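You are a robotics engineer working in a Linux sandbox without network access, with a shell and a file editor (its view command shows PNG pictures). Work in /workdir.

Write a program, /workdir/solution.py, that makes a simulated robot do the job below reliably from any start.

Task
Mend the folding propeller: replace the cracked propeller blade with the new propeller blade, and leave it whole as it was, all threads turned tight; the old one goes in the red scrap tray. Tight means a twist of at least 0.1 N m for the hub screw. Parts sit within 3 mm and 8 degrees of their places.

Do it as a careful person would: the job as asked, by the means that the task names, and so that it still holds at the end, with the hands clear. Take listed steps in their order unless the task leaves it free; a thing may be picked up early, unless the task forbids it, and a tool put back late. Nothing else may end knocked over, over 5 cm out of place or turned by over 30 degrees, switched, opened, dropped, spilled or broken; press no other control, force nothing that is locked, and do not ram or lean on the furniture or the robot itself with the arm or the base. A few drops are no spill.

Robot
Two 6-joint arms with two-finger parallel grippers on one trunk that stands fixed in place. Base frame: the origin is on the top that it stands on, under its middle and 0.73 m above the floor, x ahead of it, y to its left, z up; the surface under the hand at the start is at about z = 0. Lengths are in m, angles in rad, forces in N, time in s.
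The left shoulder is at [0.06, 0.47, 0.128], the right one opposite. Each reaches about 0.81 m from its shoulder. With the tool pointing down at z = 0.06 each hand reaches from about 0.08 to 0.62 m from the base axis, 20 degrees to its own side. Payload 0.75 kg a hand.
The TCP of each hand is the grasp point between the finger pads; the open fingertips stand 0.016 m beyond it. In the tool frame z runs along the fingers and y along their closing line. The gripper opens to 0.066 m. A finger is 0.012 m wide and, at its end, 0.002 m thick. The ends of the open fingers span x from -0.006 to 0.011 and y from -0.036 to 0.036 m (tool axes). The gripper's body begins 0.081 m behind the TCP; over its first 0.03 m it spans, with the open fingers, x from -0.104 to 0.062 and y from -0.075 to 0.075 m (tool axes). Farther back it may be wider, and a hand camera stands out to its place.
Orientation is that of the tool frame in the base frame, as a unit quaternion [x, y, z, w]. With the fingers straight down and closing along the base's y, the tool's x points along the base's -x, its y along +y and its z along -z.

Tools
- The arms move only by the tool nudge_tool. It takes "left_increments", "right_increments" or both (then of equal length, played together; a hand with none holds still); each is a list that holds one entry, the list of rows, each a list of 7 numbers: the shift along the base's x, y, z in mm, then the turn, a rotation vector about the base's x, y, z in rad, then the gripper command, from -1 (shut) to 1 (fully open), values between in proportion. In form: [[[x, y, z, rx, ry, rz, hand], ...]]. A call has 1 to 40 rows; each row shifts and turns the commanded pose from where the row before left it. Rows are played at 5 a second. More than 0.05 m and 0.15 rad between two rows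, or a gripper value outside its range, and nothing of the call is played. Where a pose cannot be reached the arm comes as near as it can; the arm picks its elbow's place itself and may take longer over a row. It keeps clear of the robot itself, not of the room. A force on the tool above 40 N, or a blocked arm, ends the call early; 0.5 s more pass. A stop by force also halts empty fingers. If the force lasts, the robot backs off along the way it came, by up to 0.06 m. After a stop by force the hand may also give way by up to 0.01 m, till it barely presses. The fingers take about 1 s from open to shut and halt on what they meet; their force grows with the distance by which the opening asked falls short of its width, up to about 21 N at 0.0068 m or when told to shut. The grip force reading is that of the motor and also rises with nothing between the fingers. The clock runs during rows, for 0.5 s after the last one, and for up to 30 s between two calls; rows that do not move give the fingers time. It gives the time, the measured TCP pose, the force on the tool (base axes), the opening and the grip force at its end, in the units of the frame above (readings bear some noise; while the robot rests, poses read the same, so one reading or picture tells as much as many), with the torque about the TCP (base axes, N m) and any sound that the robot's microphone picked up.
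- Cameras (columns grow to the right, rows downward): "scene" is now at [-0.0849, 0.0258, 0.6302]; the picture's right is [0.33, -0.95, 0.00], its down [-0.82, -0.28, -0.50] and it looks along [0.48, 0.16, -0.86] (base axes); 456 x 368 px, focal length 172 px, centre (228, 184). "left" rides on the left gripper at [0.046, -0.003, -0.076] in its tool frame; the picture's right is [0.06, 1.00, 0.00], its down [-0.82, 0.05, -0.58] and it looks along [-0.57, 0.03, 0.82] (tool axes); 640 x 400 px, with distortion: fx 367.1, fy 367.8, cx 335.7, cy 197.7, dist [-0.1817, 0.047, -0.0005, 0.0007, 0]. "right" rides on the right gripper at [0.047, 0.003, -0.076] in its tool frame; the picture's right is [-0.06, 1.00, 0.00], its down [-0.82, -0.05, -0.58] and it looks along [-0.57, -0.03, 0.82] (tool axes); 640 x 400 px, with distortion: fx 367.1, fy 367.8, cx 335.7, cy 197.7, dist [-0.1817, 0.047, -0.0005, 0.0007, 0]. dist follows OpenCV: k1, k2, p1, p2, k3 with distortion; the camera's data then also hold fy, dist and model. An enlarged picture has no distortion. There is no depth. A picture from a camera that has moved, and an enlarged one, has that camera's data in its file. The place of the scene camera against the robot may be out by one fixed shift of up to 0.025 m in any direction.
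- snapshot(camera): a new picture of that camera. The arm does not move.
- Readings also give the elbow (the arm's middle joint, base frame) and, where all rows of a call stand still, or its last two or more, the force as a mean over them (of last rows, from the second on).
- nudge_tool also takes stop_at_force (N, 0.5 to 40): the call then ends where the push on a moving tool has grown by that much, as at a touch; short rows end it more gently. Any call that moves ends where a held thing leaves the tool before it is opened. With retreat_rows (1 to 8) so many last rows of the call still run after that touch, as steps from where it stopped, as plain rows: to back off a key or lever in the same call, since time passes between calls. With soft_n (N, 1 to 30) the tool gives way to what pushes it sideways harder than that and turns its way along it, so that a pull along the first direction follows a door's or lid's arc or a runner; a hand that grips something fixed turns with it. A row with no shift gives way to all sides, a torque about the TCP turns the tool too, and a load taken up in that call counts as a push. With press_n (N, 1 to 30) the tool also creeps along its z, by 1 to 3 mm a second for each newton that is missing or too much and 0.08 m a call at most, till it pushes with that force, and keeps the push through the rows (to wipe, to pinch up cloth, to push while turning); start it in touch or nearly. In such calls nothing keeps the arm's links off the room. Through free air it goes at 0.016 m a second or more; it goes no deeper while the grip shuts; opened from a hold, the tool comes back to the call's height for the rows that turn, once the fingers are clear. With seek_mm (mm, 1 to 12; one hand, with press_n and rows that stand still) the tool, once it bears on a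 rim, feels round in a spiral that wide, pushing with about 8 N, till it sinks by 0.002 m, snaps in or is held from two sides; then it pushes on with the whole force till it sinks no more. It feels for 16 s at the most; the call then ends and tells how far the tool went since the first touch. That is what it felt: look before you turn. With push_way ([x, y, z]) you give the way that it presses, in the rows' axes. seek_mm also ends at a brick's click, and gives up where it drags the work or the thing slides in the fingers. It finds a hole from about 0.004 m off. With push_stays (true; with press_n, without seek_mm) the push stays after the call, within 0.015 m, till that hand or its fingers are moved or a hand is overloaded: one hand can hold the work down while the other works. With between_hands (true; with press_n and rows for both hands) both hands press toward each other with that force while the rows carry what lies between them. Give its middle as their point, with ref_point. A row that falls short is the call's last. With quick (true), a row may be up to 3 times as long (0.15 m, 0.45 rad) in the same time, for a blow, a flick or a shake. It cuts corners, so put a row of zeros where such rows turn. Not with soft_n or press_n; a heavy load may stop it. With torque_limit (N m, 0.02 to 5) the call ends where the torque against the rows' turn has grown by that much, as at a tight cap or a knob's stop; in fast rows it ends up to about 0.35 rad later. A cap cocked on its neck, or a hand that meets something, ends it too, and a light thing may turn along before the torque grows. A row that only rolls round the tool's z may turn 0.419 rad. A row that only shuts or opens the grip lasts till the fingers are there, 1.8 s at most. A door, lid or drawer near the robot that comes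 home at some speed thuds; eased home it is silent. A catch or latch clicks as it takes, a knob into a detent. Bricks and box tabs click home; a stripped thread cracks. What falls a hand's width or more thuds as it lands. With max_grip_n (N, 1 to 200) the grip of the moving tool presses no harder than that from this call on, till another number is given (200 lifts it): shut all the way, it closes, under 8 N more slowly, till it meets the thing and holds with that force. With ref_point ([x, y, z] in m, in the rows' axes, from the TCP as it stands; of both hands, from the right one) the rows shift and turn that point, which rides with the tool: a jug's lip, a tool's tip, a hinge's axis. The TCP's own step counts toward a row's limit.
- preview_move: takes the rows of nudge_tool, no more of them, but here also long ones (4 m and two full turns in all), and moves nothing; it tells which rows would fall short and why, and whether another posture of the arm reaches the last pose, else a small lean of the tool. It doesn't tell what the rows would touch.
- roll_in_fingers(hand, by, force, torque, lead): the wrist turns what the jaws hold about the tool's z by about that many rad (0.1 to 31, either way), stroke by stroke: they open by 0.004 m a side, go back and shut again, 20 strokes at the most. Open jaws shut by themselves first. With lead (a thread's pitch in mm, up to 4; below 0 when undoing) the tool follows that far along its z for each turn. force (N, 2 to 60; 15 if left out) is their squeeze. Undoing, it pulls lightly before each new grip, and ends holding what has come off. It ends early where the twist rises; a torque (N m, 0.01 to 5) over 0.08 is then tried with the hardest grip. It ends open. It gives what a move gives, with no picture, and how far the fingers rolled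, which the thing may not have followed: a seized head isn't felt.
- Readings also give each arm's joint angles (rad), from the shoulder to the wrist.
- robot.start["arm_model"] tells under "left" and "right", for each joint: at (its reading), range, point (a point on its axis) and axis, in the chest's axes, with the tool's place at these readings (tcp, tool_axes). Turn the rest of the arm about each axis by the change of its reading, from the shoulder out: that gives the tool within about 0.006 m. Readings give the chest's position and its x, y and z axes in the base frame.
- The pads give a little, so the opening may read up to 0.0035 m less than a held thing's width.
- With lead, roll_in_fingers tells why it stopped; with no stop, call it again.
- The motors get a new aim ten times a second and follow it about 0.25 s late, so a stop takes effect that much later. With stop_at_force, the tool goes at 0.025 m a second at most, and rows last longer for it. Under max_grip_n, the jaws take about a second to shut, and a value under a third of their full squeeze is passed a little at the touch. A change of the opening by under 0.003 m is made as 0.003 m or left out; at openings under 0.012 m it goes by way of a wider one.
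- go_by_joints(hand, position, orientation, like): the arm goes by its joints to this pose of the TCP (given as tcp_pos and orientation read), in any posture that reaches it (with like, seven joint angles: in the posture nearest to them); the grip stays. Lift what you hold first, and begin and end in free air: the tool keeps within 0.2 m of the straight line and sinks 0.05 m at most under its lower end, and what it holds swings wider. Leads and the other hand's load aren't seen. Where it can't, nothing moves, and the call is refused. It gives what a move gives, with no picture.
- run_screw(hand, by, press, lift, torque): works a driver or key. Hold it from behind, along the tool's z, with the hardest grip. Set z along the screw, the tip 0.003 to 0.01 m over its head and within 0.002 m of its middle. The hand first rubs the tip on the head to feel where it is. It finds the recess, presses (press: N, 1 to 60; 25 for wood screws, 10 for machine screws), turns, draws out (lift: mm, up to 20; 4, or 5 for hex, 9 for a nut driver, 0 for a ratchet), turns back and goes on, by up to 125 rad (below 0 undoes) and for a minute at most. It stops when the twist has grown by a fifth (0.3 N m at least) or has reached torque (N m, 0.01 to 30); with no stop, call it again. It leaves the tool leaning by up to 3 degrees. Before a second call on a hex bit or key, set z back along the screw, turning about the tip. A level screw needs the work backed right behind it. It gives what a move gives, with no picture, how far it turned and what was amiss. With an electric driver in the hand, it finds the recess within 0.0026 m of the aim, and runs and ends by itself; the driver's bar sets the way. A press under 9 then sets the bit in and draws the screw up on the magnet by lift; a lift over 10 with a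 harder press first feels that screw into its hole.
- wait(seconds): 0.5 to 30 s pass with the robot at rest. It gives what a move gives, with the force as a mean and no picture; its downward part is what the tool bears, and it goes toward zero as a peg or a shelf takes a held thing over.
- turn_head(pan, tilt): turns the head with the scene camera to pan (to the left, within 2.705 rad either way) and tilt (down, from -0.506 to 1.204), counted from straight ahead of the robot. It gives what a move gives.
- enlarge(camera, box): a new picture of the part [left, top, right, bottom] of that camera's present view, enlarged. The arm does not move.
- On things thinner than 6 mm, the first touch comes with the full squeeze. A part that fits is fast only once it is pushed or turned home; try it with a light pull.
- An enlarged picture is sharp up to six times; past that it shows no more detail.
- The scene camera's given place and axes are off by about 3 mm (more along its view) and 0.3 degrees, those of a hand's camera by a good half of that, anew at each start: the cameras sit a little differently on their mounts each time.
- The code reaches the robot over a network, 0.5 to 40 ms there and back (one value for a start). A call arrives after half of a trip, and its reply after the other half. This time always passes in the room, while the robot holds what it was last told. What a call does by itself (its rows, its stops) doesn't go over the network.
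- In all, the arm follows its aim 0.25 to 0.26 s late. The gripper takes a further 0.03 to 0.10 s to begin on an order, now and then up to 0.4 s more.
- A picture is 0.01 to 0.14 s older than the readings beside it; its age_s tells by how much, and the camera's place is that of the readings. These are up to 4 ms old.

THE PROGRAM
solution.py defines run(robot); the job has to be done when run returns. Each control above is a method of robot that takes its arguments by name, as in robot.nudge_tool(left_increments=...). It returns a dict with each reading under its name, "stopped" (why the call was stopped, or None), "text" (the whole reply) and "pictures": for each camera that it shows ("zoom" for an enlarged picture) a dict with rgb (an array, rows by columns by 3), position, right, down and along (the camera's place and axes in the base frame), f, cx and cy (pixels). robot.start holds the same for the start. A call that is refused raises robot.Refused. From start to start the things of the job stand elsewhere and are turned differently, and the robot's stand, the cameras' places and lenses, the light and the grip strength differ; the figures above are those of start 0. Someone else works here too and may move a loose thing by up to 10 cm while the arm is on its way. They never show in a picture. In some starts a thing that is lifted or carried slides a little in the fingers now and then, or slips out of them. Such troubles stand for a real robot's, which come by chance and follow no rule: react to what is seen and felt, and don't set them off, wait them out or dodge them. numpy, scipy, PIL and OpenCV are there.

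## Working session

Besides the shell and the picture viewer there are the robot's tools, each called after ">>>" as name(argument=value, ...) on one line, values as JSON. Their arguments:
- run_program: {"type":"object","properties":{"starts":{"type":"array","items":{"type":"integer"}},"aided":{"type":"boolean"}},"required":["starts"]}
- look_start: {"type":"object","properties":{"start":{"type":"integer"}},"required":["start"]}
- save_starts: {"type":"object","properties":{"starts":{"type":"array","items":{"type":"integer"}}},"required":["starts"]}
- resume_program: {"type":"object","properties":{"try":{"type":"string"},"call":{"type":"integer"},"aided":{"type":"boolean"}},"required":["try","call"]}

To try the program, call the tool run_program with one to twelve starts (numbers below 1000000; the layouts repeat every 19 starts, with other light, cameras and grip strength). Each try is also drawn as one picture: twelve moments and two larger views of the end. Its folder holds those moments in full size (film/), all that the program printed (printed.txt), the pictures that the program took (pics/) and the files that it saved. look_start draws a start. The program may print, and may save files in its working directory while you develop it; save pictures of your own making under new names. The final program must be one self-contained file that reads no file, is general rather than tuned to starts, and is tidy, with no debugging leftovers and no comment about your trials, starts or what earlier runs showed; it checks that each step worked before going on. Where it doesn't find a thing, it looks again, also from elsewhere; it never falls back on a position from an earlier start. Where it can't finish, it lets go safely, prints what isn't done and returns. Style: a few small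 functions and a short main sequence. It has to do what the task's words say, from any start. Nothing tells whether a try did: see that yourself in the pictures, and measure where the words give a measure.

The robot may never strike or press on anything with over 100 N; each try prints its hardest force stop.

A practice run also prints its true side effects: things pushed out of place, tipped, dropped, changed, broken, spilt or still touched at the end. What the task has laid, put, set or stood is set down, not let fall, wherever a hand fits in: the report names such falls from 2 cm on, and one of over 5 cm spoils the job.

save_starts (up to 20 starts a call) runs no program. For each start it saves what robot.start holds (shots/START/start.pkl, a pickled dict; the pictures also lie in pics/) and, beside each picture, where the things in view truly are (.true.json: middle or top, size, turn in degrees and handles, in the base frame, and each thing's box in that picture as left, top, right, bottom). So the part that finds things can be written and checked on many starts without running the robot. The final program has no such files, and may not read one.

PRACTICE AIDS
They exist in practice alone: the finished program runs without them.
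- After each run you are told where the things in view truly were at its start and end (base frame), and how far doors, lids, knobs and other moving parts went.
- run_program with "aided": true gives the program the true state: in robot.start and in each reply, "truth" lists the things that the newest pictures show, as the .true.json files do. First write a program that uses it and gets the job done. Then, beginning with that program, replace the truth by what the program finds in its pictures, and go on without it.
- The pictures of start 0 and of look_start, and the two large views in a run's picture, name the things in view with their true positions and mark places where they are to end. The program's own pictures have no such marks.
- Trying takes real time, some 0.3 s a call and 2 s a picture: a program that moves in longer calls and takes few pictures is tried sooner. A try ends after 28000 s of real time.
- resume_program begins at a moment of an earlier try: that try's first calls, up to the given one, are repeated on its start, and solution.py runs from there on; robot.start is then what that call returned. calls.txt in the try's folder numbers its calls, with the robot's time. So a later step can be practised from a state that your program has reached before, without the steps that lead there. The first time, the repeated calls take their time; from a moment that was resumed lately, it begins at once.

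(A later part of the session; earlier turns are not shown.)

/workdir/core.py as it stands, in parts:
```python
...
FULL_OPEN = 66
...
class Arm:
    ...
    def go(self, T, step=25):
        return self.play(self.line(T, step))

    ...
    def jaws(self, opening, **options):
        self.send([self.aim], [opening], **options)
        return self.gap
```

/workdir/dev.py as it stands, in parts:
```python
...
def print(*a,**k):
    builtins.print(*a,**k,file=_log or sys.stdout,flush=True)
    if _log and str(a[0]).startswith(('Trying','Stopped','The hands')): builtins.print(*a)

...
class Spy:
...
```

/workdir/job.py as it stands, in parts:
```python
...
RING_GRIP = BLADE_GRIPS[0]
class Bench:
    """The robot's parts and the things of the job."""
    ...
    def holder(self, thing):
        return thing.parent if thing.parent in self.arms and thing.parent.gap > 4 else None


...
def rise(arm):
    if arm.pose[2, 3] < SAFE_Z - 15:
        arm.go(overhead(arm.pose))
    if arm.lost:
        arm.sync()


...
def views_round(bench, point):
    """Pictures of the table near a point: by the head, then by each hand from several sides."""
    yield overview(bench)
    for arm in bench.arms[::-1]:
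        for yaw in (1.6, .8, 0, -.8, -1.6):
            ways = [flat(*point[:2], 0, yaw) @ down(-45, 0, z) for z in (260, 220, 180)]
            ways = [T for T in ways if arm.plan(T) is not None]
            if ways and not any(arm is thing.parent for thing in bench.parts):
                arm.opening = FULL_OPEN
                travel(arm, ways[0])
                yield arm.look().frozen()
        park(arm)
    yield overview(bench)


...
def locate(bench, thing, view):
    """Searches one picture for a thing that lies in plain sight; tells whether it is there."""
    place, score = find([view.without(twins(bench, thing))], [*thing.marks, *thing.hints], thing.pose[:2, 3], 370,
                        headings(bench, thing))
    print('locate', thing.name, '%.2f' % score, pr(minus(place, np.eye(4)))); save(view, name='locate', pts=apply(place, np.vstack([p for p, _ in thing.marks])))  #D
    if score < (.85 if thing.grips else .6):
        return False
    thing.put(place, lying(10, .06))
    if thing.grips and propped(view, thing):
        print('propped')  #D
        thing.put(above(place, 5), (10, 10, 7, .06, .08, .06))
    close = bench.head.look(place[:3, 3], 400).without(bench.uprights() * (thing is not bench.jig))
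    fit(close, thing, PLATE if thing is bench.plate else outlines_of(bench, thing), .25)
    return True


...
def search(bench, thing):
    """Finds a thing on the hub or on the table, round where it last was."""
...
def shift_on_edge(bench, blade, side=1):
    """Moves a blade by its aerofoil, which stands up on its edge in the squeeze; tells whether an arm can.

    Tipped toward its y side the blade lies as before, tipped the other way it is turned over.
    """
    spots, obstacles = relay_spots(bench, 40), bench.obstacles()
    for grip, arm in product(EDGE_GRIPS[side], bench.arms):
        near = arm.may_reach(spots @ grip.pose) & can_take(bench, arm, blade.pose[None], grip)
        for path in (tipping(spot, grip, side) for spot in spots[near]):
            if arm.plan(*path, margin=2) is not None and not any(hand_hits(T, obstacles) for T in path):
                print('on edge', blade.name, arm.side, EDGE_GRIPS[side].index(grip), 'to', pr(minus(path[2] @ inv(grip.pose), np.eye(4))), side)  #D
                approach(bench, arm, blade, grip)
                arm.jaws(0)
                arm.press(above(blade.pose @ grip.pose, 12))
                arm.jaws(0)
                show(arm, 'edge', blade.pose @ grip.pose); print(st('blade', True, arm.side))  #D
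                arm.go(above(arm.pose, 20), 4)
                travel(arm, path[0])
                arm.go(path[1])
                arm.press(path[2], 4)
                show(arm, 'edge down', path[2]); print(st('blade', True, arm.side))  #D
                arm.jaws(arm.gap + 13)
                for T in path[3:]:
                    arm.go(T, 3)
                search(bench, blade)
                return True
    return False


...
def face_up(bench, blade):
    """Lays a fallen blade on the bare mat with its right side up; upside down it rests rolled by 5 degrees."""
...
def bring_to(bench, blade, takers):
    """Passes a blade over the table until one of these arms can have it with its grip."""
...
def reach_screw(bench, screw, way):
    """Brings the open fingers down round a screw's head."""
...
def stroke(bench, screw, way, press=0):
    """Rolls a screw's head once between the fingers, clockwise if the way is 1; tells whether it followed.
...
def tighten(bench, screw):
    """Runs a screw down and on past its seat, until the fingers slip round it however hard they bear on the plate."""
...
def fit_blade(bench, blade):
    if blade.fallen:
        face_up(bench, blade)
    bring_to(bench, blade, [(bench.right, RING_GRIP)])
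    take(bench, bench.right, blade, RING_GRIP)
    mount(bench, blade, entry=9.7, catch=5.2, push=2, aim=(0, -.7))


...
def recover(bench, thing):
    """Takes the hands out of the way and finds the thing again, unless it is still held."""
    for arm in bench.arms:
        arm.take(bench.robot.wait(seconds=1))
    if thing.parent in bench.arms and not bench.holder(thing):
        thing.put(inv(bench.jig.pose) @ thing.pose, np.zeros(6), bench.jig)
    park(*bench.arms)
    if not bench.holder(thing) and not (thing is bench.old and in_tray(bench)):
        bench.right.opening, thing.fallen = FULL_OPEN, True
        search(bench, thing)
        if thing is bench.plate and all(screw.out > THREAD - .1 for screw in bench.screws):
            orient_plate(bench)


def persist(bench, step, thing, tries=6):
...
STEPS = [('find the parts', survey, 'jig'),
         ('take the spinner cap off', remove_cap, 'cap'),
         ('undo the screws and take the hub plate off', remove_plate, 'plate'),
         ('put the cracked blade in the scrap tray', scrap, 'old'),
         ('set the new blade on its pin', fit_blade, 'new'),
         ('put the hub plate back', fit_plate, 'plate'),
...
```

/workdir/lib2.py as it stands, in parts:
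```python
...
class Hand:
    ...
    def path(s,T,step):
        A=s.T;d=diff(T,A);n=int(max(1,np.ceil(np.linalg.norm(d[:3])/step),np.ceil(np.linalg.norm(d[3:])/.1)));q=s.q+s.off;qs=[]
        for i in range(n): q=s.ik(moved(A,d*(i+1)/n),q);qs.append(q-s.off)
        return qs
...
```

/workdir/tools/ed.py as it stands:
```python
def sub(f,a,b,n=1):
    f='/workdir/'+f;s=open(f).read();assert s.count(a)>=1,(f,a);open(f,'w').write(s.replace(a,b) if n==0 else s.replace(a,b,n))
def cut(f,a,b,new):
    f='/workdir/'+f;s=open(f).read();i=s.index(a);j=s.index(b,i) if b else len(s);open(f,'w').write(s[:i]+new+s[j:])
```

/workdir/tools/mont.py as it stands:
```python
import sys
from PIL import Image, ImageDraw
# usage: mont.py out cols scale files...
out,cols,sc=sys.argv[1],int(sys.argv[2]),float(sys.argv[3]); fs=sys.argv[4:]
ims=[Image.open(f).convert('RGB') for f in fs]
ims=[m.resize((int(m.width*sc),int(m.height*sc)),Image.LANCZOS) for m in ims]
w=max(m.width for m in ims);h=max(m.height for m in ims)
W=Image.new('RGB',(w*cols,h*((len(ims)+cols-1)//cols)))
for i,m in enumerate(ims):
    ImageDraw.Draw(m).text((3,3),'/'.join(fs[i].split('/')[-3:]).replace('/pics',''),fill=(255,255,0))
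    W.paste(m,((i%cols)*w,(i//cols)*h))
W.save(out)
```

```bash
cd /workdir; cat > sc <<'E'
#!/bin/bash
# sc RUN : last 'out' of each screw, strokes used, cap result
for d in /workdir/runs/$1_start*; do python3 - $d <<'P'
import sys,re
L=open(sys.argv[1]+'/log.txt').read().split('\n');o=[]
for x in('-18','18'):
    u=[l.split() for l in L if l.startswith('  s %s -1 '%x)];t=[l.split() for l in L if l.startswith('  s %s 1 '%x)]
    o.append('undo %d tight %d out %s'%(len(u),len(t),t[-1][4] if t else None))
print(sys.argv[1][-3:],' | '.join(o),'| pecks',sum(l.startswith('in [') for l in L),'snap' in ''.join(L),[l.split()[-1] for l in L if l.startswith('set ') and 0], 'falsefits',sum(' False ' in l for l in L if l.startswith('  fit')))
P
done
E
chmod +x sc; ./sc 105; W=170 ./lg 105 118 | grep -B3 -A3 "passed its limit"; W=170 ./lg 105 121 | grep -B4 -A14 "has left the fingers" | cut -c1-130; W=170 ./lg 105 116 | grep -B2 -A3 "not where" | cut -c1-130;  W=170 ./lg 105 112 | grep -B2 -A3 "not where" | cut -c1-130
```

```text
112 undo 38 tight 41 out -0.28 | undo 46 tight 48 out -0.14 | pecks 3 True [] falsefits 1
113 undo 38 tight 41 out -0.37 | undo 44 tight 46 out -0.17 | pecks 3 True [] falsefits 0
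114 undo 38 tight 43 out -0.49 | undo 49 tight 52 out -0.22 | pecks 3 True [] falsefits 1
115 undo 38 tight 40 out -0.23 | undo 45 tight 52 out -0.28 | pecks 3 True [] falsefits 0
116 undo 38 tight 40 out -0.23 | undo 45 tight 45 out -0.12 | pecks 3 True [] falsefits 2
117 undo 38 tight 39 out -0.25 | undo 52 tight 54 out -0.39 | pecks 5 True [] falsefits 0
118 undo 38 tight 42 out -0.26 | undo 38 tight 42 out -0.44 | pecks 3 True [] falsefits 0
119 undo 38 tight 40 out -0.21 | undo 47 tight 46 out -0.12 | pecks 4 True [] falsefits 0
120 undo 38 tight 39 out -0.19 | undo 48 tight 52 out -0.00 | pecks 3 True [] falsefits 0
121 undo 39 tight 40 out -0.20 | undo 41 tight 41 out -0.15 | pecks 3 True [] falsefits 6
122 undo 38 tight 43 out -0.38 | undo 39 tight 43 out -0.05 | pecks 3 True [] falsefits 0
123 undo 38 tight 41 out -0.29 | undo 55 tight 58 out -0.24 | pecks 3 True [] falsefits 0
 !! right t1194.5 stopped in row 5 (right hand): the held thing left the tool; the commanded pose is now the measured one 
 s 18 1 out -0.44 h 1.0 sh 0.01 P5 [-0.2 1.6 4.6] [ 0.8 -0. 5.3] y0.5 w0.14 L0.68 F-1
 !! right t1216.2 stopped in row 5 (right hand): the held thing left the tool; the commanded pose is now the measured one 
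 !! right t1218.0 stopped in row 3 (right hand): the force on the tool passed its limit at 40 N (the readings are from after the 
 s 18 1 out -0.44 h 1.3 sh 0.01 P8 [ 1. -0.5 7.6] [-0.3 -0.6 9.6] y0.5 w0.17 L0.67 F-1
===== fit_cap 1233.7
 agree spinner cap [1. 1. 1.]
at l t614 [ 0.8 -1.1 1.4 -0.3 -0.1 0.2] F [-1.7 2.3 -0.3] gap 36.0 
shut l t615 [ 0.8 -1.1 1.4 -0.3 -0.1 0.2] F [-0.7 3. -0.5] gap 23.4 
up l t617 [ 0.6 -1.7 -2.1 0. -0. -0.2] F [ 4.7 -11.9 -1.4] gap 23.4 
 !! left t619.2 stopped in row 7 (left hand): the held thing left the tool; the commanded pose is now the measured one thud
Trying again: the cracked blade has left the fingers
in tray 0.35 [549.1 156.6 0. -0. -0. -91.8]
 fit46 cracked blade False 14 137 rel [-0. -0.7 -0.4 0. 0. -0. ] at [358.6 -69.7 61.9 0.1 -0. -90.2]
 fit47 cracked blade False 26 136 rel [-0.7 0.5 0.4 0.1 0.3 -0.3] at [367.7 -71.2 62. 0.2 -0. -94. ]
 fit48 cracked blade False 11 136 rel [ 0.3 0.4 0. -0. -0.1 0. ] at [348.8 -70.9 62.2 0. 0. -86.3]
 fit49 cracked blade False 9 137 rel [-0.4 0.3 0.8 0. 0.1 -0.1] at [377. -71.4 61.6 0.1 0. -98. ]
 fit50 cracked blade False 8 137 rel [ 0.1 0.2 0.2 0. 0. -0. ] at [339.6 -70.7 62. 0.1 -0. -82.5]
locate cracked blade 0.92 [287. 14.5 0. -0. -0. -95.2]
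locate scrap tray 0.99 [471.1 168.6 0. -0. -0. -95.2]
in tray 0.35 [545.4 156.7 0. 0. 0. -89.8]
carry cracked blade left [ -3.7 -1.4 20. 20. 3.5 -158.8] to [477.5 246.7 3.9 -0. -0. -90. ]
 agree cracked blade [1. 1. 1. 1.]
 agree cracked blade [1. 1. 1. 1.]
 agree cracked blade [1. 1. 1. 1.]
at l t657 [ 0.2 0.5 1. -0.2 -0. -0. ] F [ 3.9 -7.9 0.6] gap 36.0 
hand over new blade left 6 to [236. 0. 0. 0. 0. -90.] right 0
 fit48 new blade False 4 112 rel [ 1.2 -0.2 -0.2 -0. -0.1 -0. ] at [193.3 79.8 10.2 60.8 -1.4 166.9]
Trying again: the new blade is not where it was
locate new blade 0.75 [257.3 71.8 0. 0. 0. 170.7]
leaning new blade 2 0.72 [146. 79. 59.] yaw 178 slope 36
carry new blade left [ 4. 0. 20. 0. 14.3 0. ] to [236. 0. 0. 0. 0. -90.]
 fit50 new blade False 1 107 rel [ 1. -0.1 0.2 -0. 0.2 0.1] at [205.7 75.3 9.3 54.9 -0.8 169. ]
Trying again: the new blade is not where it was
locate new blade 0.73 [257.7 71.3 0. 0. 0. 170.7]
leaning new blade 2 0.71 [183. 85. 5.] yaw 171 slope 0
SIDE 1.57 True -0.4 []
 agree cracked blade [1. 1. 1. 1.]
 fit44 cracked blade False 3 145 rel [-0.4 0.3 0.2 -0. -0. -0. ] at [ 227.9 0.3 0. -0. -0. -150.1]
Trying again: the cracked blade is not where it was
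in tray 0.46 [492. 177.3 0. 0. 0. -89.8]
locate cracked blade 0.91 [ 171.9 -53.7 0. -0. -0. -150.2]
locate scrap tray 0.99 [418.1 123.3 0. -0. -0. -95.2]
```

View /workdir/runs/105_start121/film.png

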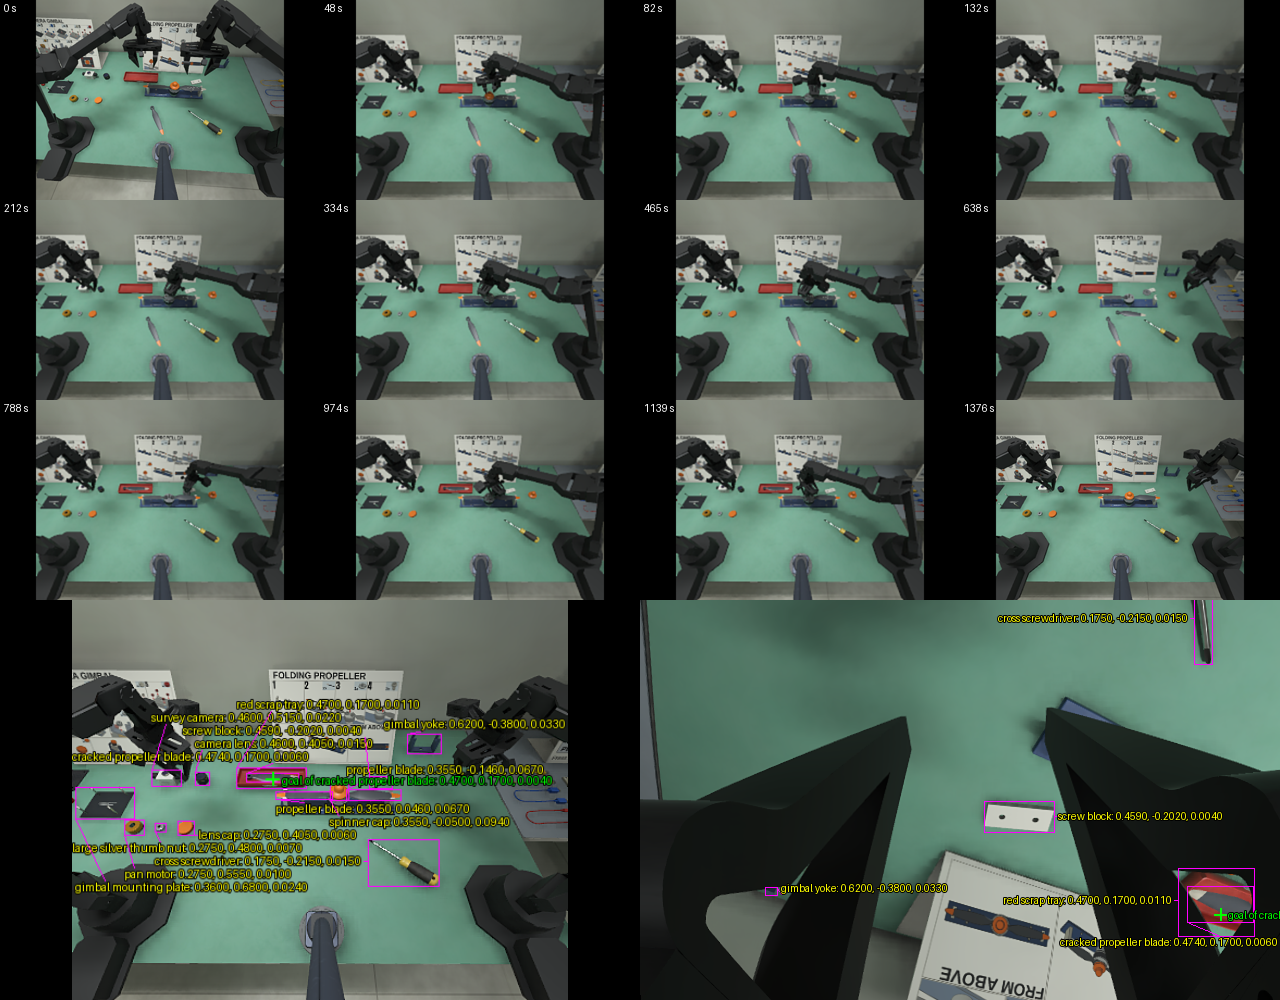

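```bash
cd /workdir; W=140 ./lg 105 116 '^(locate new|leaning|SIDE|rolls)'; for s in 120 122 116; do echo "== $s"; W=110 ./lg 105 $s '^  s 18 1 ' | tail -13 | awk '{print $5,$7,$9,$10, $(NF-1),$NF}' | tr '\n' '|'; echo; done; echo; for s in 120 122; do W=110 ./lg 105 $s '^  s 18 1 ' | head -8 | awk '{print $5,$7,$9,$10}' | tr '\n' '|'; echo; done; f=$(ls runs/105_start116/v*locate.png | sed -n 3p); python tools/mont.py /tmp/w/a.png 1 2 $f
```

```text
locate new blade 0.74 [256. 78. 0. 0. 0. 170.7]
leaning new blade 8 0.47 [137. 83. 64.] yaw 178 slope 40
locate new blade 0.75 [257.3 71.8 0. 0. 0. 170.7]
leaning new blade 2 0.72 [146. 79. 59.] yaw 178 slope 36
locate new blade 0.73 [257.7 71.3 0. 0. 0. 170.7]
leaning new blade 2 0.71 [183. 85. 5.] yaw 171 slope 0
SIDE 1.57 True -0.4 []
SIDE -1.57 True 0.3 []
SIDE 1 True -0.3 []
rolls [-0.4 0.3 -0.3] []
== 120
0.36 1.0 1.05 P0 L0.64 F-0|0.24 0.7 0.90 P2 L0.64 F1|0.22 0.7 0.16 P2 L0.67 F-1|0.12 0.6 0.70 P5 L0.63 F2|0.11 0.6 0.05 P2 L0.62 F0|-0.00 0.4 0.85 P5 L0.61 F-0|-0.00 0.3 0.00 P2 L0.60 F2|-0.00 0.1 -0.00 P5 L0.60 F-3|-0.00 0.1 -0.01 P8 L0.60 F4|-0.00 -0.0 0.00 P8 L0.59 F0|-0.00 -0.0 0.00 P8 L0.60 F4|-0.00 0.1 0.00 P8 L0.58 F1|-0.00 -0.2 -0.01 P8 L0.59 F-3|
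== 122
0.78 0.7 1.05 P0 L0.63 F3|0.61 0.7 1.00 P0 L0.60 F1|0.45 0.3 0.94 P0 L0.62 F-0|0.28 0.3 1.04 P0 L0.60 F2|0.10 0.3 1.03 P2 L0.62 F-1|-0.06 0.1 0.95 P2 L0.61 F0|-0.06 -0.0 0.00 P2 L0.60 F4|-0.06 -0.0 -0.00 P5 L0.61 F1|-0.05 -0.0 -0.05 P8 L0.68 F3|-0.05 -0.0 -0.00 P8 L0.66 F2|-0.05 -0.0 -0.00 P8 L0.67 F1|-0.05 -0.2 0.01 P8 L0.69 F-2|-0.05 -0.2 -0.01 P8 L0.68 F1|
== 116
0.98 0.6 0.93 P0 L0.66 F2|0.81 0.4 1.11 P0 L0.66 F-0|0.67 0.3 0.96 P0 L0.67 F0|0.52 -0.0 0.98 P0 L0.65 F-1|0.37 -0.0 1.05 P0 L0.66 F0|0.30 -0.2 0.44 P2 L0.60 F0|0.15 -0.2 1.01 P2 L0.65 F0|-0.00 -0.5 1.02 P2 L0.63 F-1|-0.01 -0.5 0.06 P2 L0.63 F2|-0.12 -0.5 0.75 P5 L0.62 F0|-0.12 -0.3 -0.02 P2 L0.58 F-2|-0.12 -0.5 0.00 P5 L0.62 F-2|-0.12 -0.3 -0.01 P8 L0.64 F4|

5.86 6.4 1.01 P0|5.73 6.4 0.93 P0|5.58 6.3 1.09 P0|5.44 6.0 1.05 P0|5.31 5.8 0.96 P0|5.17 5.7 1.02 P0|5.02 5.5 1.04 P0|4.87 5.7 1.09 P0|
5.82 5.7 1.09 P0|5.65 5.5 0.97 P0|5.48 5.5 1.05 P0|5.29 5.2 1.09 P0|5.13 4.9 0.98 P0|4.95 4.6 1.03 P0|4.79 4.6 0.99 P0|4.61 4.5 1.04 P0|
```

View /tmp/w/a.png

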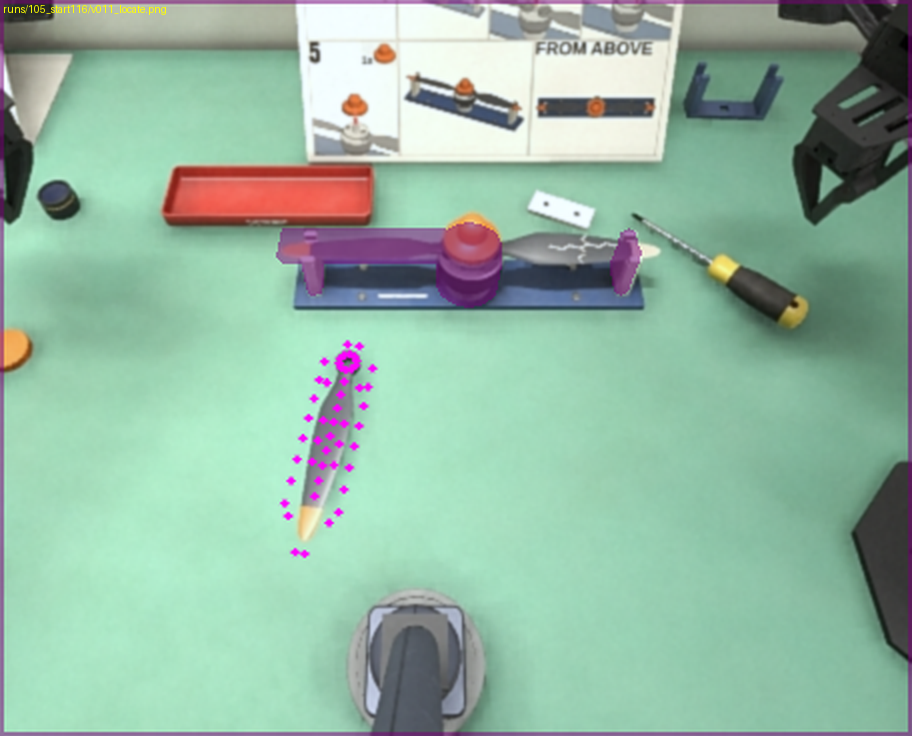

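```bash
cd /workdir; python - <<'E'
import sys;sys.path.insert(0,'/workdir/tools')
from ed import *
f='job.py'
sub(f,"if score < (.85 if thing.grips else .6):","if score < (.85 if thing.fallen else .6):")
sub(f,"for yaw in (1.6, .8, 0, -.8, -1.6):","for yaw in (2.4, 1.6, .8, 0, -.8, -1.6, -2.4):")
sub(f,"        bench.right.opening, thing.fallen = FULL_OPEN, True\n","        bench.right.opening, thing.fallen = FULL_OPEN, thing.fallen or bool(thing.parent)\n")
sub(f,"""                    arm.go(T, 3)
                search(bench, blade)""","""                    arm.go(T, 3)
                blade.fallen = True
                search(bench, blade)""")
sub(f,"""    if blade.fallen:
        face_up(bench, blade)
    bring_to(bench, blade, [(bench.right, RING_GRIP)])
""","""    for _ in range(2):
        if blade.fallen and not bench.holder(blade):
            face_up(bench, blade)
        bring_to(bench, blade, [(bench.right, RING_GRIP)])
""")
E
cat > e.py <<'E'
def main(robot):
    robot=Spy(robot);b=Bench(robot);rng=np.random.default_rng(int(abs(robot.start['left_tcp_pos'][0])*1e4))
    for _,step,part in STEPS[:2]: persist(b,step,getattr(b,part))
    b.right.jaws(0);print('GRIP',b.right.reply['right_gripper_force'])
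    for s in b.screws:
        reach_screw(b,s,-1);stalls=0;goal=rng.uniform(.7,1.)
        while s.out<goal:
            stiff = s.out < .15 or stalls > 0 and s.out < 2
            stalls = 0 if stroke(b, s, -1, stiff * min(2 + 3 * stalls, 11)) else stalls + 1
    for s in b.screws:
        tighten(b,s);print('PAST',s.x,'%.0f'%(-360*s.out))
    rise(b.right)
E
cp e.py e_tight.py; ./mk; head -c 600 runs/105_start120/calls.txt
```

```text
1 0.1 s preview_move
2 0.1 s preview_move
3 0.1 s preview_move
4 0.2 s preview_move
5 0.2 s preview_move
6 0.3 s preview_move
7 0.3 s preview_move
8 0.3 s preview_move
9 0.4 s preview_move
10 0.4 s preview_move
11 0.5 s preview_move
12 0.5 s preview_move
13 0.5 s preview_move
14 0.6 s preview_move
15 0.6 s preview_move
16 0.7 s preview_move
17 1.8 s turn_head
18 1.8 s snapshot
19 2.9 s wait
20 3.9 s wait
21 4.0 s enlarge
22 5.2 s wait
23 5.2 s enlarge
24 6.2 s go_by_joints
25 8.7 s nudge_tool
26 9.5 s go_by_joints
27 12.1 s nudge_tool
28 12.1 s enlarge
29 12.6 s enlarge
30 12.7 s enlarge
31 13
```

>>> run_program(starts=[112,113,116,117,119,120,121,122,123], aided=true)

```text
start 112: the program ran to its end; ended at 221 s after 196 calls; force stops 0; side effects: none; picture: runs/106_start112/film.png
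truly, at the start (base frame, m): propeller blade middle [0.305, -0.004, 0.067], turned 90.0 degrees; propeller blade middle [0.061, 0.107, 0.005], turned 178.0 degrees; hub plate middle [0.305, -0.1, 0.08], turned -90.0 degrees; spinner cap middle [0.305, -0.1, 0.094], turned -90.0 degrees; cracked propeller blade middle [0.305, -0.196, 0.067], turned -90.0 degrees; scrap top [0.42, 0.12, 0.004], turned -90.0 degrees; red scrap tray middle [0.42, 0.12, 0.011], turned -90.0 degrees; screw block middle [0.408, -0.122, 0.004], turned -104.0 degrees; cross screwdriver middle [0.142, -0.205, 0.015], turned 65.0 degrees; propeller leaflet middle [0.58, -0.067, 0.133], turned -90.0 degrees; camera lens middle [0.41, 0.355, 0.015], turned -90.0 degrees; gimbal yoke middle [0.57, -0.43, 0.033], turned -92.0 degrees; lens cap middle [0.225, 0.355, 0.006], turned -90.0 degrees; large silver thumb nut middle [0.225, 0.43, 0.007], turned -90.0 degrees
truly, at the end (base frame, m): propeller blade middle [0.305, -0.004, 0.067], turned 90.0 degrees; propeller blade middle [0.061, 0.107, 0.005], turned 178.0 degrees; hub plate middle [0.305, -0.1, 0.08], turned -90.0 degrees; hub screw middle [0.305, -0.082, 0.073], turned -90.0 degrees; hub screw middle [0.305, -0.118, 0.073], turned -90.0 degrees; spinner cap middle [0.43, -0.381, 0.018], turned -88.0 degrees; cracked propeller blade middle [0.305, -0.196, 0.067], turned -90.0 degrees; scrap top [0.42, 0.12, 0.004], turned -90.0 degrees; screw block middle [0.408, -0.122, 0.004], turned -104.0 degrees; cross screwdriver middle [0.142, -0.205, 0.015], turned 65.0 degrees; lens cap middle [0.225, 0.355, 0.006], turned -90.0 degrees; camera lens middle [0.41, 0.355, 0.015], turned -90.0 degrees; large silver thumb nut middle [0.225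, 0.43, 0.007], turned -90.0 degrees; survey camera middle [0.41, 0.465, 0.022], turned -90.0 degrees; propeller leaflet middle [0.58, -0.067, 0.133], turned -90.0 degrees; red scrap tray middle [0.42, 0.12, 0.011], turned -90.0 degrees
Trying again: the spinner cap has left the fingers
Trying again: the fingers missed the spinner cap
Trying again: the fingers missed the spinner cap
Trying again: the fingers missed the spinner cap
Trying again: the fingers missed the spinner cap
Trying again: the fingers missed the spinner cap
CRASH Failure('it went wrong too often')

start 113: the program ran to its end; ended at 356 s after 301 calls; force stops 0; side effects: none; picture: runs/106_start113/film.png
truly, at the start (base frame, m): propeller blade middle [0.305, -0.004, 0.067], turned 90.0 degrees; propeller blade middle [0.186, 0.161, 0.005], turned 144.0 degrees; hub plate middle [0.305, -0.1, 0.08], turned -90.0 degrees; spinner cap middle [0.305, -0.1, 0.094], turned -90.0 degrees; cracked propeller blade middle [0.305, -0.196, 0.067], turned -90.0 degrees; scrap top [0.42, 0.12, 0.004], turned -90.0 degrees; screw block middle [0.406, -0.13, 0.004], turned -117.0 degrees; red scrap tray middle [0.42, 0.12, 0.011], turned -90.0 degrees; cross screwdriver middle [0.11, -0.225, 0.015], turned 91.0 degrees; propeller leaflet middle [0.594, -0.055, 0.133], turned -90.0 degrees; gimbal yoke middle [0.57, -0.43, 0.033], turned -92.0 degrees; lens cap middle [0.225, 0.355, 0.006], turned -90.0 degrees; camera lens middle [0.41, 0.355, 0.015], turned -90.0 degrees
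truly, at the end (base frame, m): propeller blade middle [0.305, -0.004, 0.067], turned 90.0 degrees; propeller blade middle [0.186, 0.161, 0.005], turned 144.0 degrees; hub plate middle [0.305, -0.1, 0.08], turned -87.0 degrees; hub screw middle [0.305, -0.082, 0.073], turned -129.0 degrees; hub screw middle [0.305, -0.118, 0.073], turned -168.0 degrees; spinner cap middle [0.432, -0.376, 0.018], turned -90.0 degrees; cracked propeller blade middle [0.304, -0.196, 0.067], turned -90.0 degrees; scrap top [0.42, 0.12, 0.004], turned -90.0 degrees; screw block middle [0.406, -0.13, 0.004], turned -117.0 degrees; lens cap middle [0.225, 0.355, 0.006], turned -90.0 degrees; camera lens middle [0.41, 0.355, 0.015], turned -90.0 degrees; large silver thumb nut middle [0.225, 0.43, 0.007], turned -90.0 degrees; survey camera middle [0.41, 0.465, 0.022], turned -90.0 degrees; red scrap tray middle [0.42, 0.12, 0.011], turned -90.0 degrees; pan motor middle [0.225, 0.505, 0.01], turned -90.0 degrees; cross screwdriver middle [0.11, -0.225, 0.015], turned 91.0 degrees

start 116: the program ran to its end; ended at 371 s after 314 calls; force stops 0; side effects: none; picture: runs/106_start116/film.png
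truly, at the start (base frame, m): propeller blade middle [0.355, 0.046, 0.067], turned 90.0 degrees; propeller blade middle [0.185, 0.082, 0.005], turned 171.0 degrees; hub plate middle [0.355, -0.05, 0.08], turned -90.0 degrees; spinner cap middle [0.355, -0.05, 0.094], turned -90.0 degrees; cracked propeller blade middle [0.355, -0.146, 0.067], turned -90.0 degrees; scrap top [0.47, 0.17, 0.004], turned -90.0 degrees; red scrap tray middle [0.47, 0.17, 0.011], turned -90.0 degrees; screw block middle [0.455, -0.158, 0.004], turned -113.0 degrees; cross screwdriver middle [0.377, -0.308, 0.015], turned 45.0 degrees; lens cap middle [0.275, 0.405, 0.006], turned -90.0 degrees; propeller leaflet middle [0.626, -0.075, 0.133], turned -90.0 degrees; camera lens middle [0.46, 0.405, 0.015], turned -90.0 degrees; large silver thumb nut middle [0.275, 0.48, 0.007], turned -90.0 degrees; gimbal yoke middle [0.62, -0.38, 0.033], turned -92.0 degrees; survey camera middle [0.46, 0.515, 0.022], turned -90.0 degrees
truly, at the end (base frame, m): propeller blade middle [0.355, 0.046, 0.067], turned 90.0 degrees; propeller blade middle [0.185, 0.082, 0.005], turned 171.0 degrees; hub plate middle [0.355, -0.05, 0.08], turned -87.0 degrees; hub screw middle [0.355, -0.032, 0.073], turned -144.0 degrees; hub screw middle [0.355, -0.068, 0.073], turned -165.0 degrees; spinner cap middle [0.43, -0.387, 0.018], turned -90.0 degrees; cracked propeller blade middle [0.355, -0.146, 0.067], turned -90.0 degrees; scrap top [0.47, 0.17, 0.004], turned -90.0 degrees; screw block middle [0.455, -0.158, 0.004], turned -113.0 degrees; lens cap middle [0.275, 0.405, 0.006], turned -90.0 degrees; large silver thumb nut middle [0.275, 0.48, 0.007], turned -90.0 degrees; camera lens middle [0.46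, 0.405, 0.015], turned -90.0 degrees; red scrap tray middle [0.47, 0.17, 0.011], turned -90.0 degrees; propeller leaflet middle [0.626, -0.075, 0.133], turned -90.0 degrees; pan motor middle [0.275, 0.555, 0.01], turned -90.0 degrees; survey camera middle [0.46, 0.515, 0.022], turned -90.0 degrees

start 117: the program ran to its end; ended at 371 s after 312 calls; force stops 0; side effects: none; picture: runs/106_start117/film.png
truly, at the start (base frame, m): propeller blade middle [0.255, 0.046, 0.067], turned 90.0 degrees; propeller blade middle [0.19, 0.233, 0.005], turned -125.0 degrees; spinner cap middle [0.255, -0.05, 0.094], turned -90.0 degrees; cracked propeller blade middle [0.255, -0.146, 0.067], turned -90.0 degrees; scrap top [0.347, 0.028, 0.004], turned -89.0 degrees; screw block middle [0.347, -0.211, 0.004], turned -62.0 degrees; red scrap tray middle [0.347, 0.028, 0.011], turned -89.0 degrees; propeller leaflet middle [0.519, 0.015, 0.133], turned -92.0 degrees; gimbal yoke middle [0.52, -0.38, 0.033], turned -92.0 degrees; cross screwdriver middle [0.115, -0.156, 0.015], turned 61.0 degrees; camera lens middle [0.36, 0.405, 0.015], turned -90.0 degrees; lens cap middle [0.175, 0.405, 0.006], turned -90.0 degrees
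truly, at the end (base frame, m): propeller blade middle [0.254, 0.045, 0.067], turned 91.0 degrees; propeller blade middle [0.19, 0.233, 0.005], turned -125.0 degrees; hub plate middle [0.255, -0.05, 0.08], turned -87.0 degrees; hub screw middle [0.255, -0.032, 0.073], turned -91.0 degrees; hub screw middle [0.255, -0.068, 0.073], turned -165.0 degrees; spinner cap middle [0.409, -0.298, 0.018], turned -90.0 degrees; cracked propeller blade middle [0.255, -0.146, 0.067], turned -90.0 degrees; scrap top [0.347, 0.028, 0.004], turned -89.0 degrees; red scrap tray middle [0.347, 0.028, 0.011], turned -89.0 degrees; camera lens middle [0.36, 0.405, 0.015], turned -90.0 degrees; cross screwdriver middle [0.115, -0.156, 0.015], turned 61.0 degrees; lens cap middle [0.175, 0.405, 0.006], turned -90.0 degrees; screw block middle [0.347, -0.211, 0.004], turned -62.0 degrees; survey camera middle [0.36, 0.515, 0.022], turned -90.0 degrees; propeller leaflet middle [0.519, 0.015, 0.133], turned -92.0 degrees; large silver thumb nut middle [0.175, 0.48, 0.007], turned -90.0 degrees

start 119: the program ran to its end; ended at 343 s after 290 calls; force stops 0; side effects: none; picture: runs/106_start119/film.png
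truly, at the start (base frame, m): propeller blade middle [0.305, 0.046, 0.067], turned 90.0 degrees; propeller blade middle [0.061, 0.144, 0.005], turned 33.0 degrees; hub plate middle [0.305, -0.05, 0.08], turned -90.0 degrees; spinner cap middle [0.305, -0.05, 0.094], turned -90.0 degrees; cracked propeller blade middle [0.305, -0.146, 0.067], turned -90.0 degrees; scrap top [0.42, 0.17, 0.004], turned -90.0 degrees; screw block middle [0.403, -0.201, 0.004], turned -113.0 degrees; cross screwdriver middle [0.134, -0.133, 0.015], turned 118.0 degrees; red scrap tray middle [0.42, 0.17, 0.011], turned -90.0 degrees; propeller leaflet middle [0.594, -0.028, 0.133], turned -90.0 degrees; gimbal yoke middle [0.57, -0.38, 0.033], turned -92.0 degrees; lens cap middle [0.225, 0.405, 0.006], turned -90.0 degrees; camera lens middle [0.41, 0.405, 0.015], turned -90.0 degrees
truly, at the end (base frame, m): propeller blade middle [0.305, 0.046, 0.067], turned 90.0 degrees; propeller blade middle [0.061, 0.144, 0.005], turned 33.0 degrees; hub plate middle [0.305, -0.05, 0.08], turned -91.0 degrees; hub screw middle [0.305, -0.032, 0.073], turned -145.0 degrees; spinner cap middle [0.419, -0.346, 0.018], turned -90.0 degrees; cracked propeller blade middle [0.305, -0.146, 0.067], turned -90.0 degrees; scrap top [0.42, 0.17, 0.004], turned -90.0 degrees; lens cap middle [0.225, 0.405, 0.006], turned -90.0 degrees; cross screwdriver middle [0.134, -0.133, 0.015], turned 118.0 degrees; camera lens middle [0.41, 0.405, 0.015], turned -90.0 degrees; screw block middle [0.403, -0.201, 0.004], turned -113.0 degrees; large silver thumb nut middle [0.225, 0.48, 0.007], turned -90.0 degrees; red scrap tray middle [0.42, 0.17, 0.011], turned -90.0 degrees; propeller leaflet middle [0.594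, -0.028, 0.133], turned -90.0 degrees; survey camera middle [0.41, 0.515, 0.022], turned -90.0 degrees; pan motor middle [0.225, 0.555, 0.01], turned -90.0 degrees

start 120: the program ran to its end; ended at 341 s after 277 calls; force stops 0; side effects: none; picture: runs/106_start120/film.png
truly, at the start (base frame, m): propeller blade middle [0.305, 0.046, 0.067], turned 90.0 degrees; propeller blade middle [0.142, 0.074, 0.005], turned -128.0 degrees; hub plate middle [0.305, -0.05, 0.08], turned -90.0 degrees; spinner cap middle [0.305, -0.05, 0.094], turned -90.0 degrees; cracked propeller blade middle [0.305, -0.146, 0.067], turned -90.0 degrees; scrap top [0.42, 0.17, 0.004], turned -90.0 degrees; red scrap tray middle [0.42, 0.17, 0.011], turned -90.0 degrees; screw block middle [0.386, -0.032, 0.004], turned -77.0 degrees; propeller leaflet middle [0.581, 0.012, 0.133], turned -88.0 degrees; cross screwdriver middle [0.156, -0.258, 0.015], turned 79.0 degrees; camera lens middle [0.41, 0.405, 0.015], turned -90.0 degrees; lens cap middle [0.225, 0.405, 0.006], turned -90.0 degrees; gimbal yoke middle [0.57, -0.38, 0.033], turned -92.0 degrees; large silver thumb nut middle [0.225, 0.48, 0.007], turned -90.0 degrees
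truly, at the end (base frame, m): propeller blade middle [0.305, 0.046, 0.067], turned 90.0 degrees; propeller blade middle [0.142, 0.074, 0.005], turned -128.0 degrees; hub plate middle [0.305, -0.05, 0.08], turned -88.0 degrees; hub screw middle [0.305, -0.032, 0.073], turned -155.0 degrees; hub screw middle [0.305, -0.068, 0.073], turned -161.0 degrees; spinner cap middle [0.425, -0.348, 0.018], turned -88.0 degrees; cracked propeller blade middle [0.305, -0.146, 0.067], turned -90.0 degrees; scrap top [0.42, 0.17, 0.004], turned -90.0 degrees; screw block middle [0.386, -0.032, 0.004], turned -77.0 degrees; lens cap middle [0.225, 0.405, 0.006], turned -90.0 degrees; camera lens middle [0.41, 0.405, 0.015], turned -90.0 degrees; large silver thumb nut middle [0.225, 0.48, 0.007], turned -90.0 degrees; red scrap tray middle [0.42, 0.17, 0.011], turned -90.0 degrees; propeller leaflet middle [0.581, 0.012, 0.133], turned -88.0 degrees; survey camera middle [0.41, 0.515, 0.022], turned -90.0 degrees; pan motor middle [0.225, 0.555, 0.01], turned -90.0 degrees

start 121: the program ran to its end; ended at 349 s after 291 calls; force stops 0; side effects: none; picture: runs/106_start121/film.png
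truly, at the start (base frame, m): propeller blade middle [0.355, 0.046, 0.067], turned 90.0 degrees; propeller blade middle [0.173, 0.041, 0.005], turned -155.0 degrees; hub plate middle [0.355, -0.05, 0.08], turned -90.0 degrees; spinner cap middle [0.355, -0.05, 0.094], turned -90.0 degrees; cracked propeller blade middle [0.355, -0.146, 0.067], turned -90.0 degrees; scrap top [0.47, 0.17, 0.004], turned -90.0 degrees; red scrap tray middle [0.47, 0.17, 0.011], turned -90.0 degrees; cross screwdriver middle [0.175, -0.215, 0.015], turned 52.0 degrees; screw block middle [0.459, -0.202, 0.004], turned -72.0 degrees; propeller leaflet middle [0.637, -0.043, 0.133], turned -91.0 degrees; lens cap middle [0.275, 0.405, 0.006], turned -90.0 degrees; camera lens middle [0.46, 0.405, 0.015], turned -90.0 degrees
truly, at the end (base frame, m): propeller blade middle [0.355, 0.046, 0.067], turned 90.0 degrees; propeller blade middle [0.173, 0.041, 0.005], turned -155.0 degrees; hub plate middle [0.355, -0.05, 0.08], turned -88.0 degrees; hub screw middle [0.355, -0.032, 0.073], turned -140.0 degrees; hub screw middle [0.355, -0.068, 0.073], turned -161.0 degrees; spinner cap middle [0.422, -0.347, 0.018], turned -90.0 degrees; cracked propeller blade middle [0.355, -0.146, 0.067], turned -90.0 degrees; scrap top [0.47, 0.17, 0.004], turned -90.0 degrees; lens cap middle [0.275, 0.405, 0.006], turned -90.0 degrees; large silver thumb nut middle [0.275, 0.48, 0.007], turned -90.0 degrees; screw block middle [0.459, -0.202, 0.004], turned -72.0 degrees; camera lens middle [0.46, 0.405, 0.015], turned -90.0 degrees; red scrap tray middle [0.47, 0.17, 0.011], turned -90.0 degrees; propeller leaflet middle [0.637, -0.043, 0.133], turned -91.0 degrees; pan motor middle [0.275,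 0.555, 0.01], turned -90.0 degrees; cross screwdriver middle [0.175, -0.215, 0.015], turned 52.0 degrees

start 122: the program ran to its end; ended at 373 s after 309 calls; force stops 0; side effects: none; picture: runs/106_start122/film.png
truly, at the start (base frame, m): propeller blade middle [0.355, 0.046, 0.067], turned 90.0 degrees; propeller blade middle [0.191, 0.049, 0.005], turned -26.0 degrees; hub plate middle [0.355, -0.05, 0.08], turned -90.0 degrees; spinner cap middle [0.355, -0.05, 0.094], turned -90.0 degrees; cracked propeller blade middle [0.355, -0.146, 0.067], turned -90.0 degrees; scrap top [0.47, 0.17, 0.004], turned -90.0 degrees; cross screwdriver middle [0.165, -0.235, 0.015], turned 67.0 degrees; red scrap tray middle [0.47, 0.17, 0.011], turned -90.0 degrees; screw block middle [0.462, -0.112, 0.004], turned -117.0 degrees; lens cap middle [0.275, 0.405, 0.006], turned -90.0 degrees; camera lens middle [0.46, 0.405, 0.015], turned -90.0 degrees; propeller leaflet middle [0.63, -0.029, 0.133], turned -93.0 degrees; large silver thumb nut middle [0.275, 0.48, 0.007], turned -90.0 degrees; gimbal yoke middle [0.62, -0.38, 0.033], turned -92.0 degrees
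truly, at the end (base frame, m): propeller blade middle [0.357, 0.046, 0.067], turned 89.0 degrees; propeller blade middle [0.191, 0.049, 0.005], turned -26.0 degrees; hub plate middle [0.355, -0.05, 0.08], turned -87.0 degrees; hub screw middle [0.355, -0.032, 0.073], turned -153.0 degrees; hub screw middle [0.355, -0.068, 0.073], turned -162.0 degrees; spinner cap middle [0.42, -0.351, 0.018], turned -89.0 degrees; cracked propeller blade middle [0.355, -0.146, 0.067], turned -90.0 degrees; scrap top [0.47, 0.17, 0.004], turned -90.0 degrees; screw block middle [0.462, -0.112, 0.004], turned -117.0 degrees; lens cap middle [0.275, 0.405, 0.006], turned -90.0 degrees; large silver thumb nut middle [0.275, 0.48, 0.007], turned -90.0 degrees; camera lens middle [0.46, 0.405, 0.015], turned -90.0 degrees; red scrap tray middle [0.47, 0.17, 0.011], turned -90.0 degrees; propeller leaflet middle [0.63, -0.029, 0.133], turned -93.0 degrees; pan motor middle [0.275, 0.555, 0.01], turned -90.0 degrees; survey camera middle [0.46, 0.515, 0.022], turned -90.0 degrees

start 123: the program ran to its end; ended at 350 s after 296 calls; force stops 0; side effects: none; picture: runs/106_start123/film.png
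truly, at the start (base frame, m): propeller blade middle [0.255, 0.046, 0.067], turned 90.0 degrees; propeller blade middle [0.164, 0.031, 0.005], turned -69.0 degrees; hub plate middle [0.255, -0.05, 0.08], turned -90.0 degrees; spinner cap middle [0.255, -0.05, 0.094], turned -90.0 degrees; cracked propeller blade middle [0.255, -0.146, 0.067], turned -90.0 degrees; scrap top [0.37, 0.17, 0.004], turned -90.0 degrees; red scrap tray middle [0.37, 0.17, 0.011], turned -90.0 degrees; screw block middle [0.382, -0.201, 0.004], turned -83.0 degrees; propeller leaflet middle [0.531, -0.024, 0.133], turned -87.0 degrees; cross screwdriver middle [0.037, -0.174, 0.015], turned 102.0 degrees; camera lens middle [0.36, 0.405, 0.015], turned -90.0 degrees; gimbal yoke middle [0.52, -0.38, 0.033], turned -92.0 degrees; lens cap middle [0.175, 0.405, 0.006], turned -90.0 degrees
truly, at the end (base frame, m): propeller blade middle [0.255, 0.046, 0.067], turned 90.0 degrees; propeller blade middle [0.164, 0.031, 0.005], turned -69.0 degrees; hub plate middle [0.255, -0.05, 0.08], turned -88.0 degrees; hub screw middle [0.255, -0.032, 0.073], turned -129.0 degrees; hub screw middle [0.255, -0.068, 0.073], turned -178.0 degrees; spinner cap middle [0.4, -0.299, 0.018], turned -90.0 degrees; cracked propeller blade middle [0.254, -0.146, 0.067], turned -90.0 degrees; scrap top [0.37, 0.17, 0.004], turned -90.0 degrees; camera lens middle [0.36, 0.405, 0.015], turned -90.0 degrees; lens cap middle [0.175, 0.405, 0.006], turned -90.0 degrees; screw block middle [0.382, -0.201, 0.004], turned -83.0 degrees; red scrap tray middle [0.37, 0.17, 0.011], turned -90.0 degrees; survey camera middle [0.36, 0.515, 0.022], turned -90.0 degrees; propeller leaflet middle [0.531, -0.024, 0.133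], turned -87.0 degrees; large silver thumb nut middle [0.175, 0.48, 0.007], turned -90.0 degrees; cross screwdriver middle [0.037, -0.174, 0.015], turned 102.0 degrees
```

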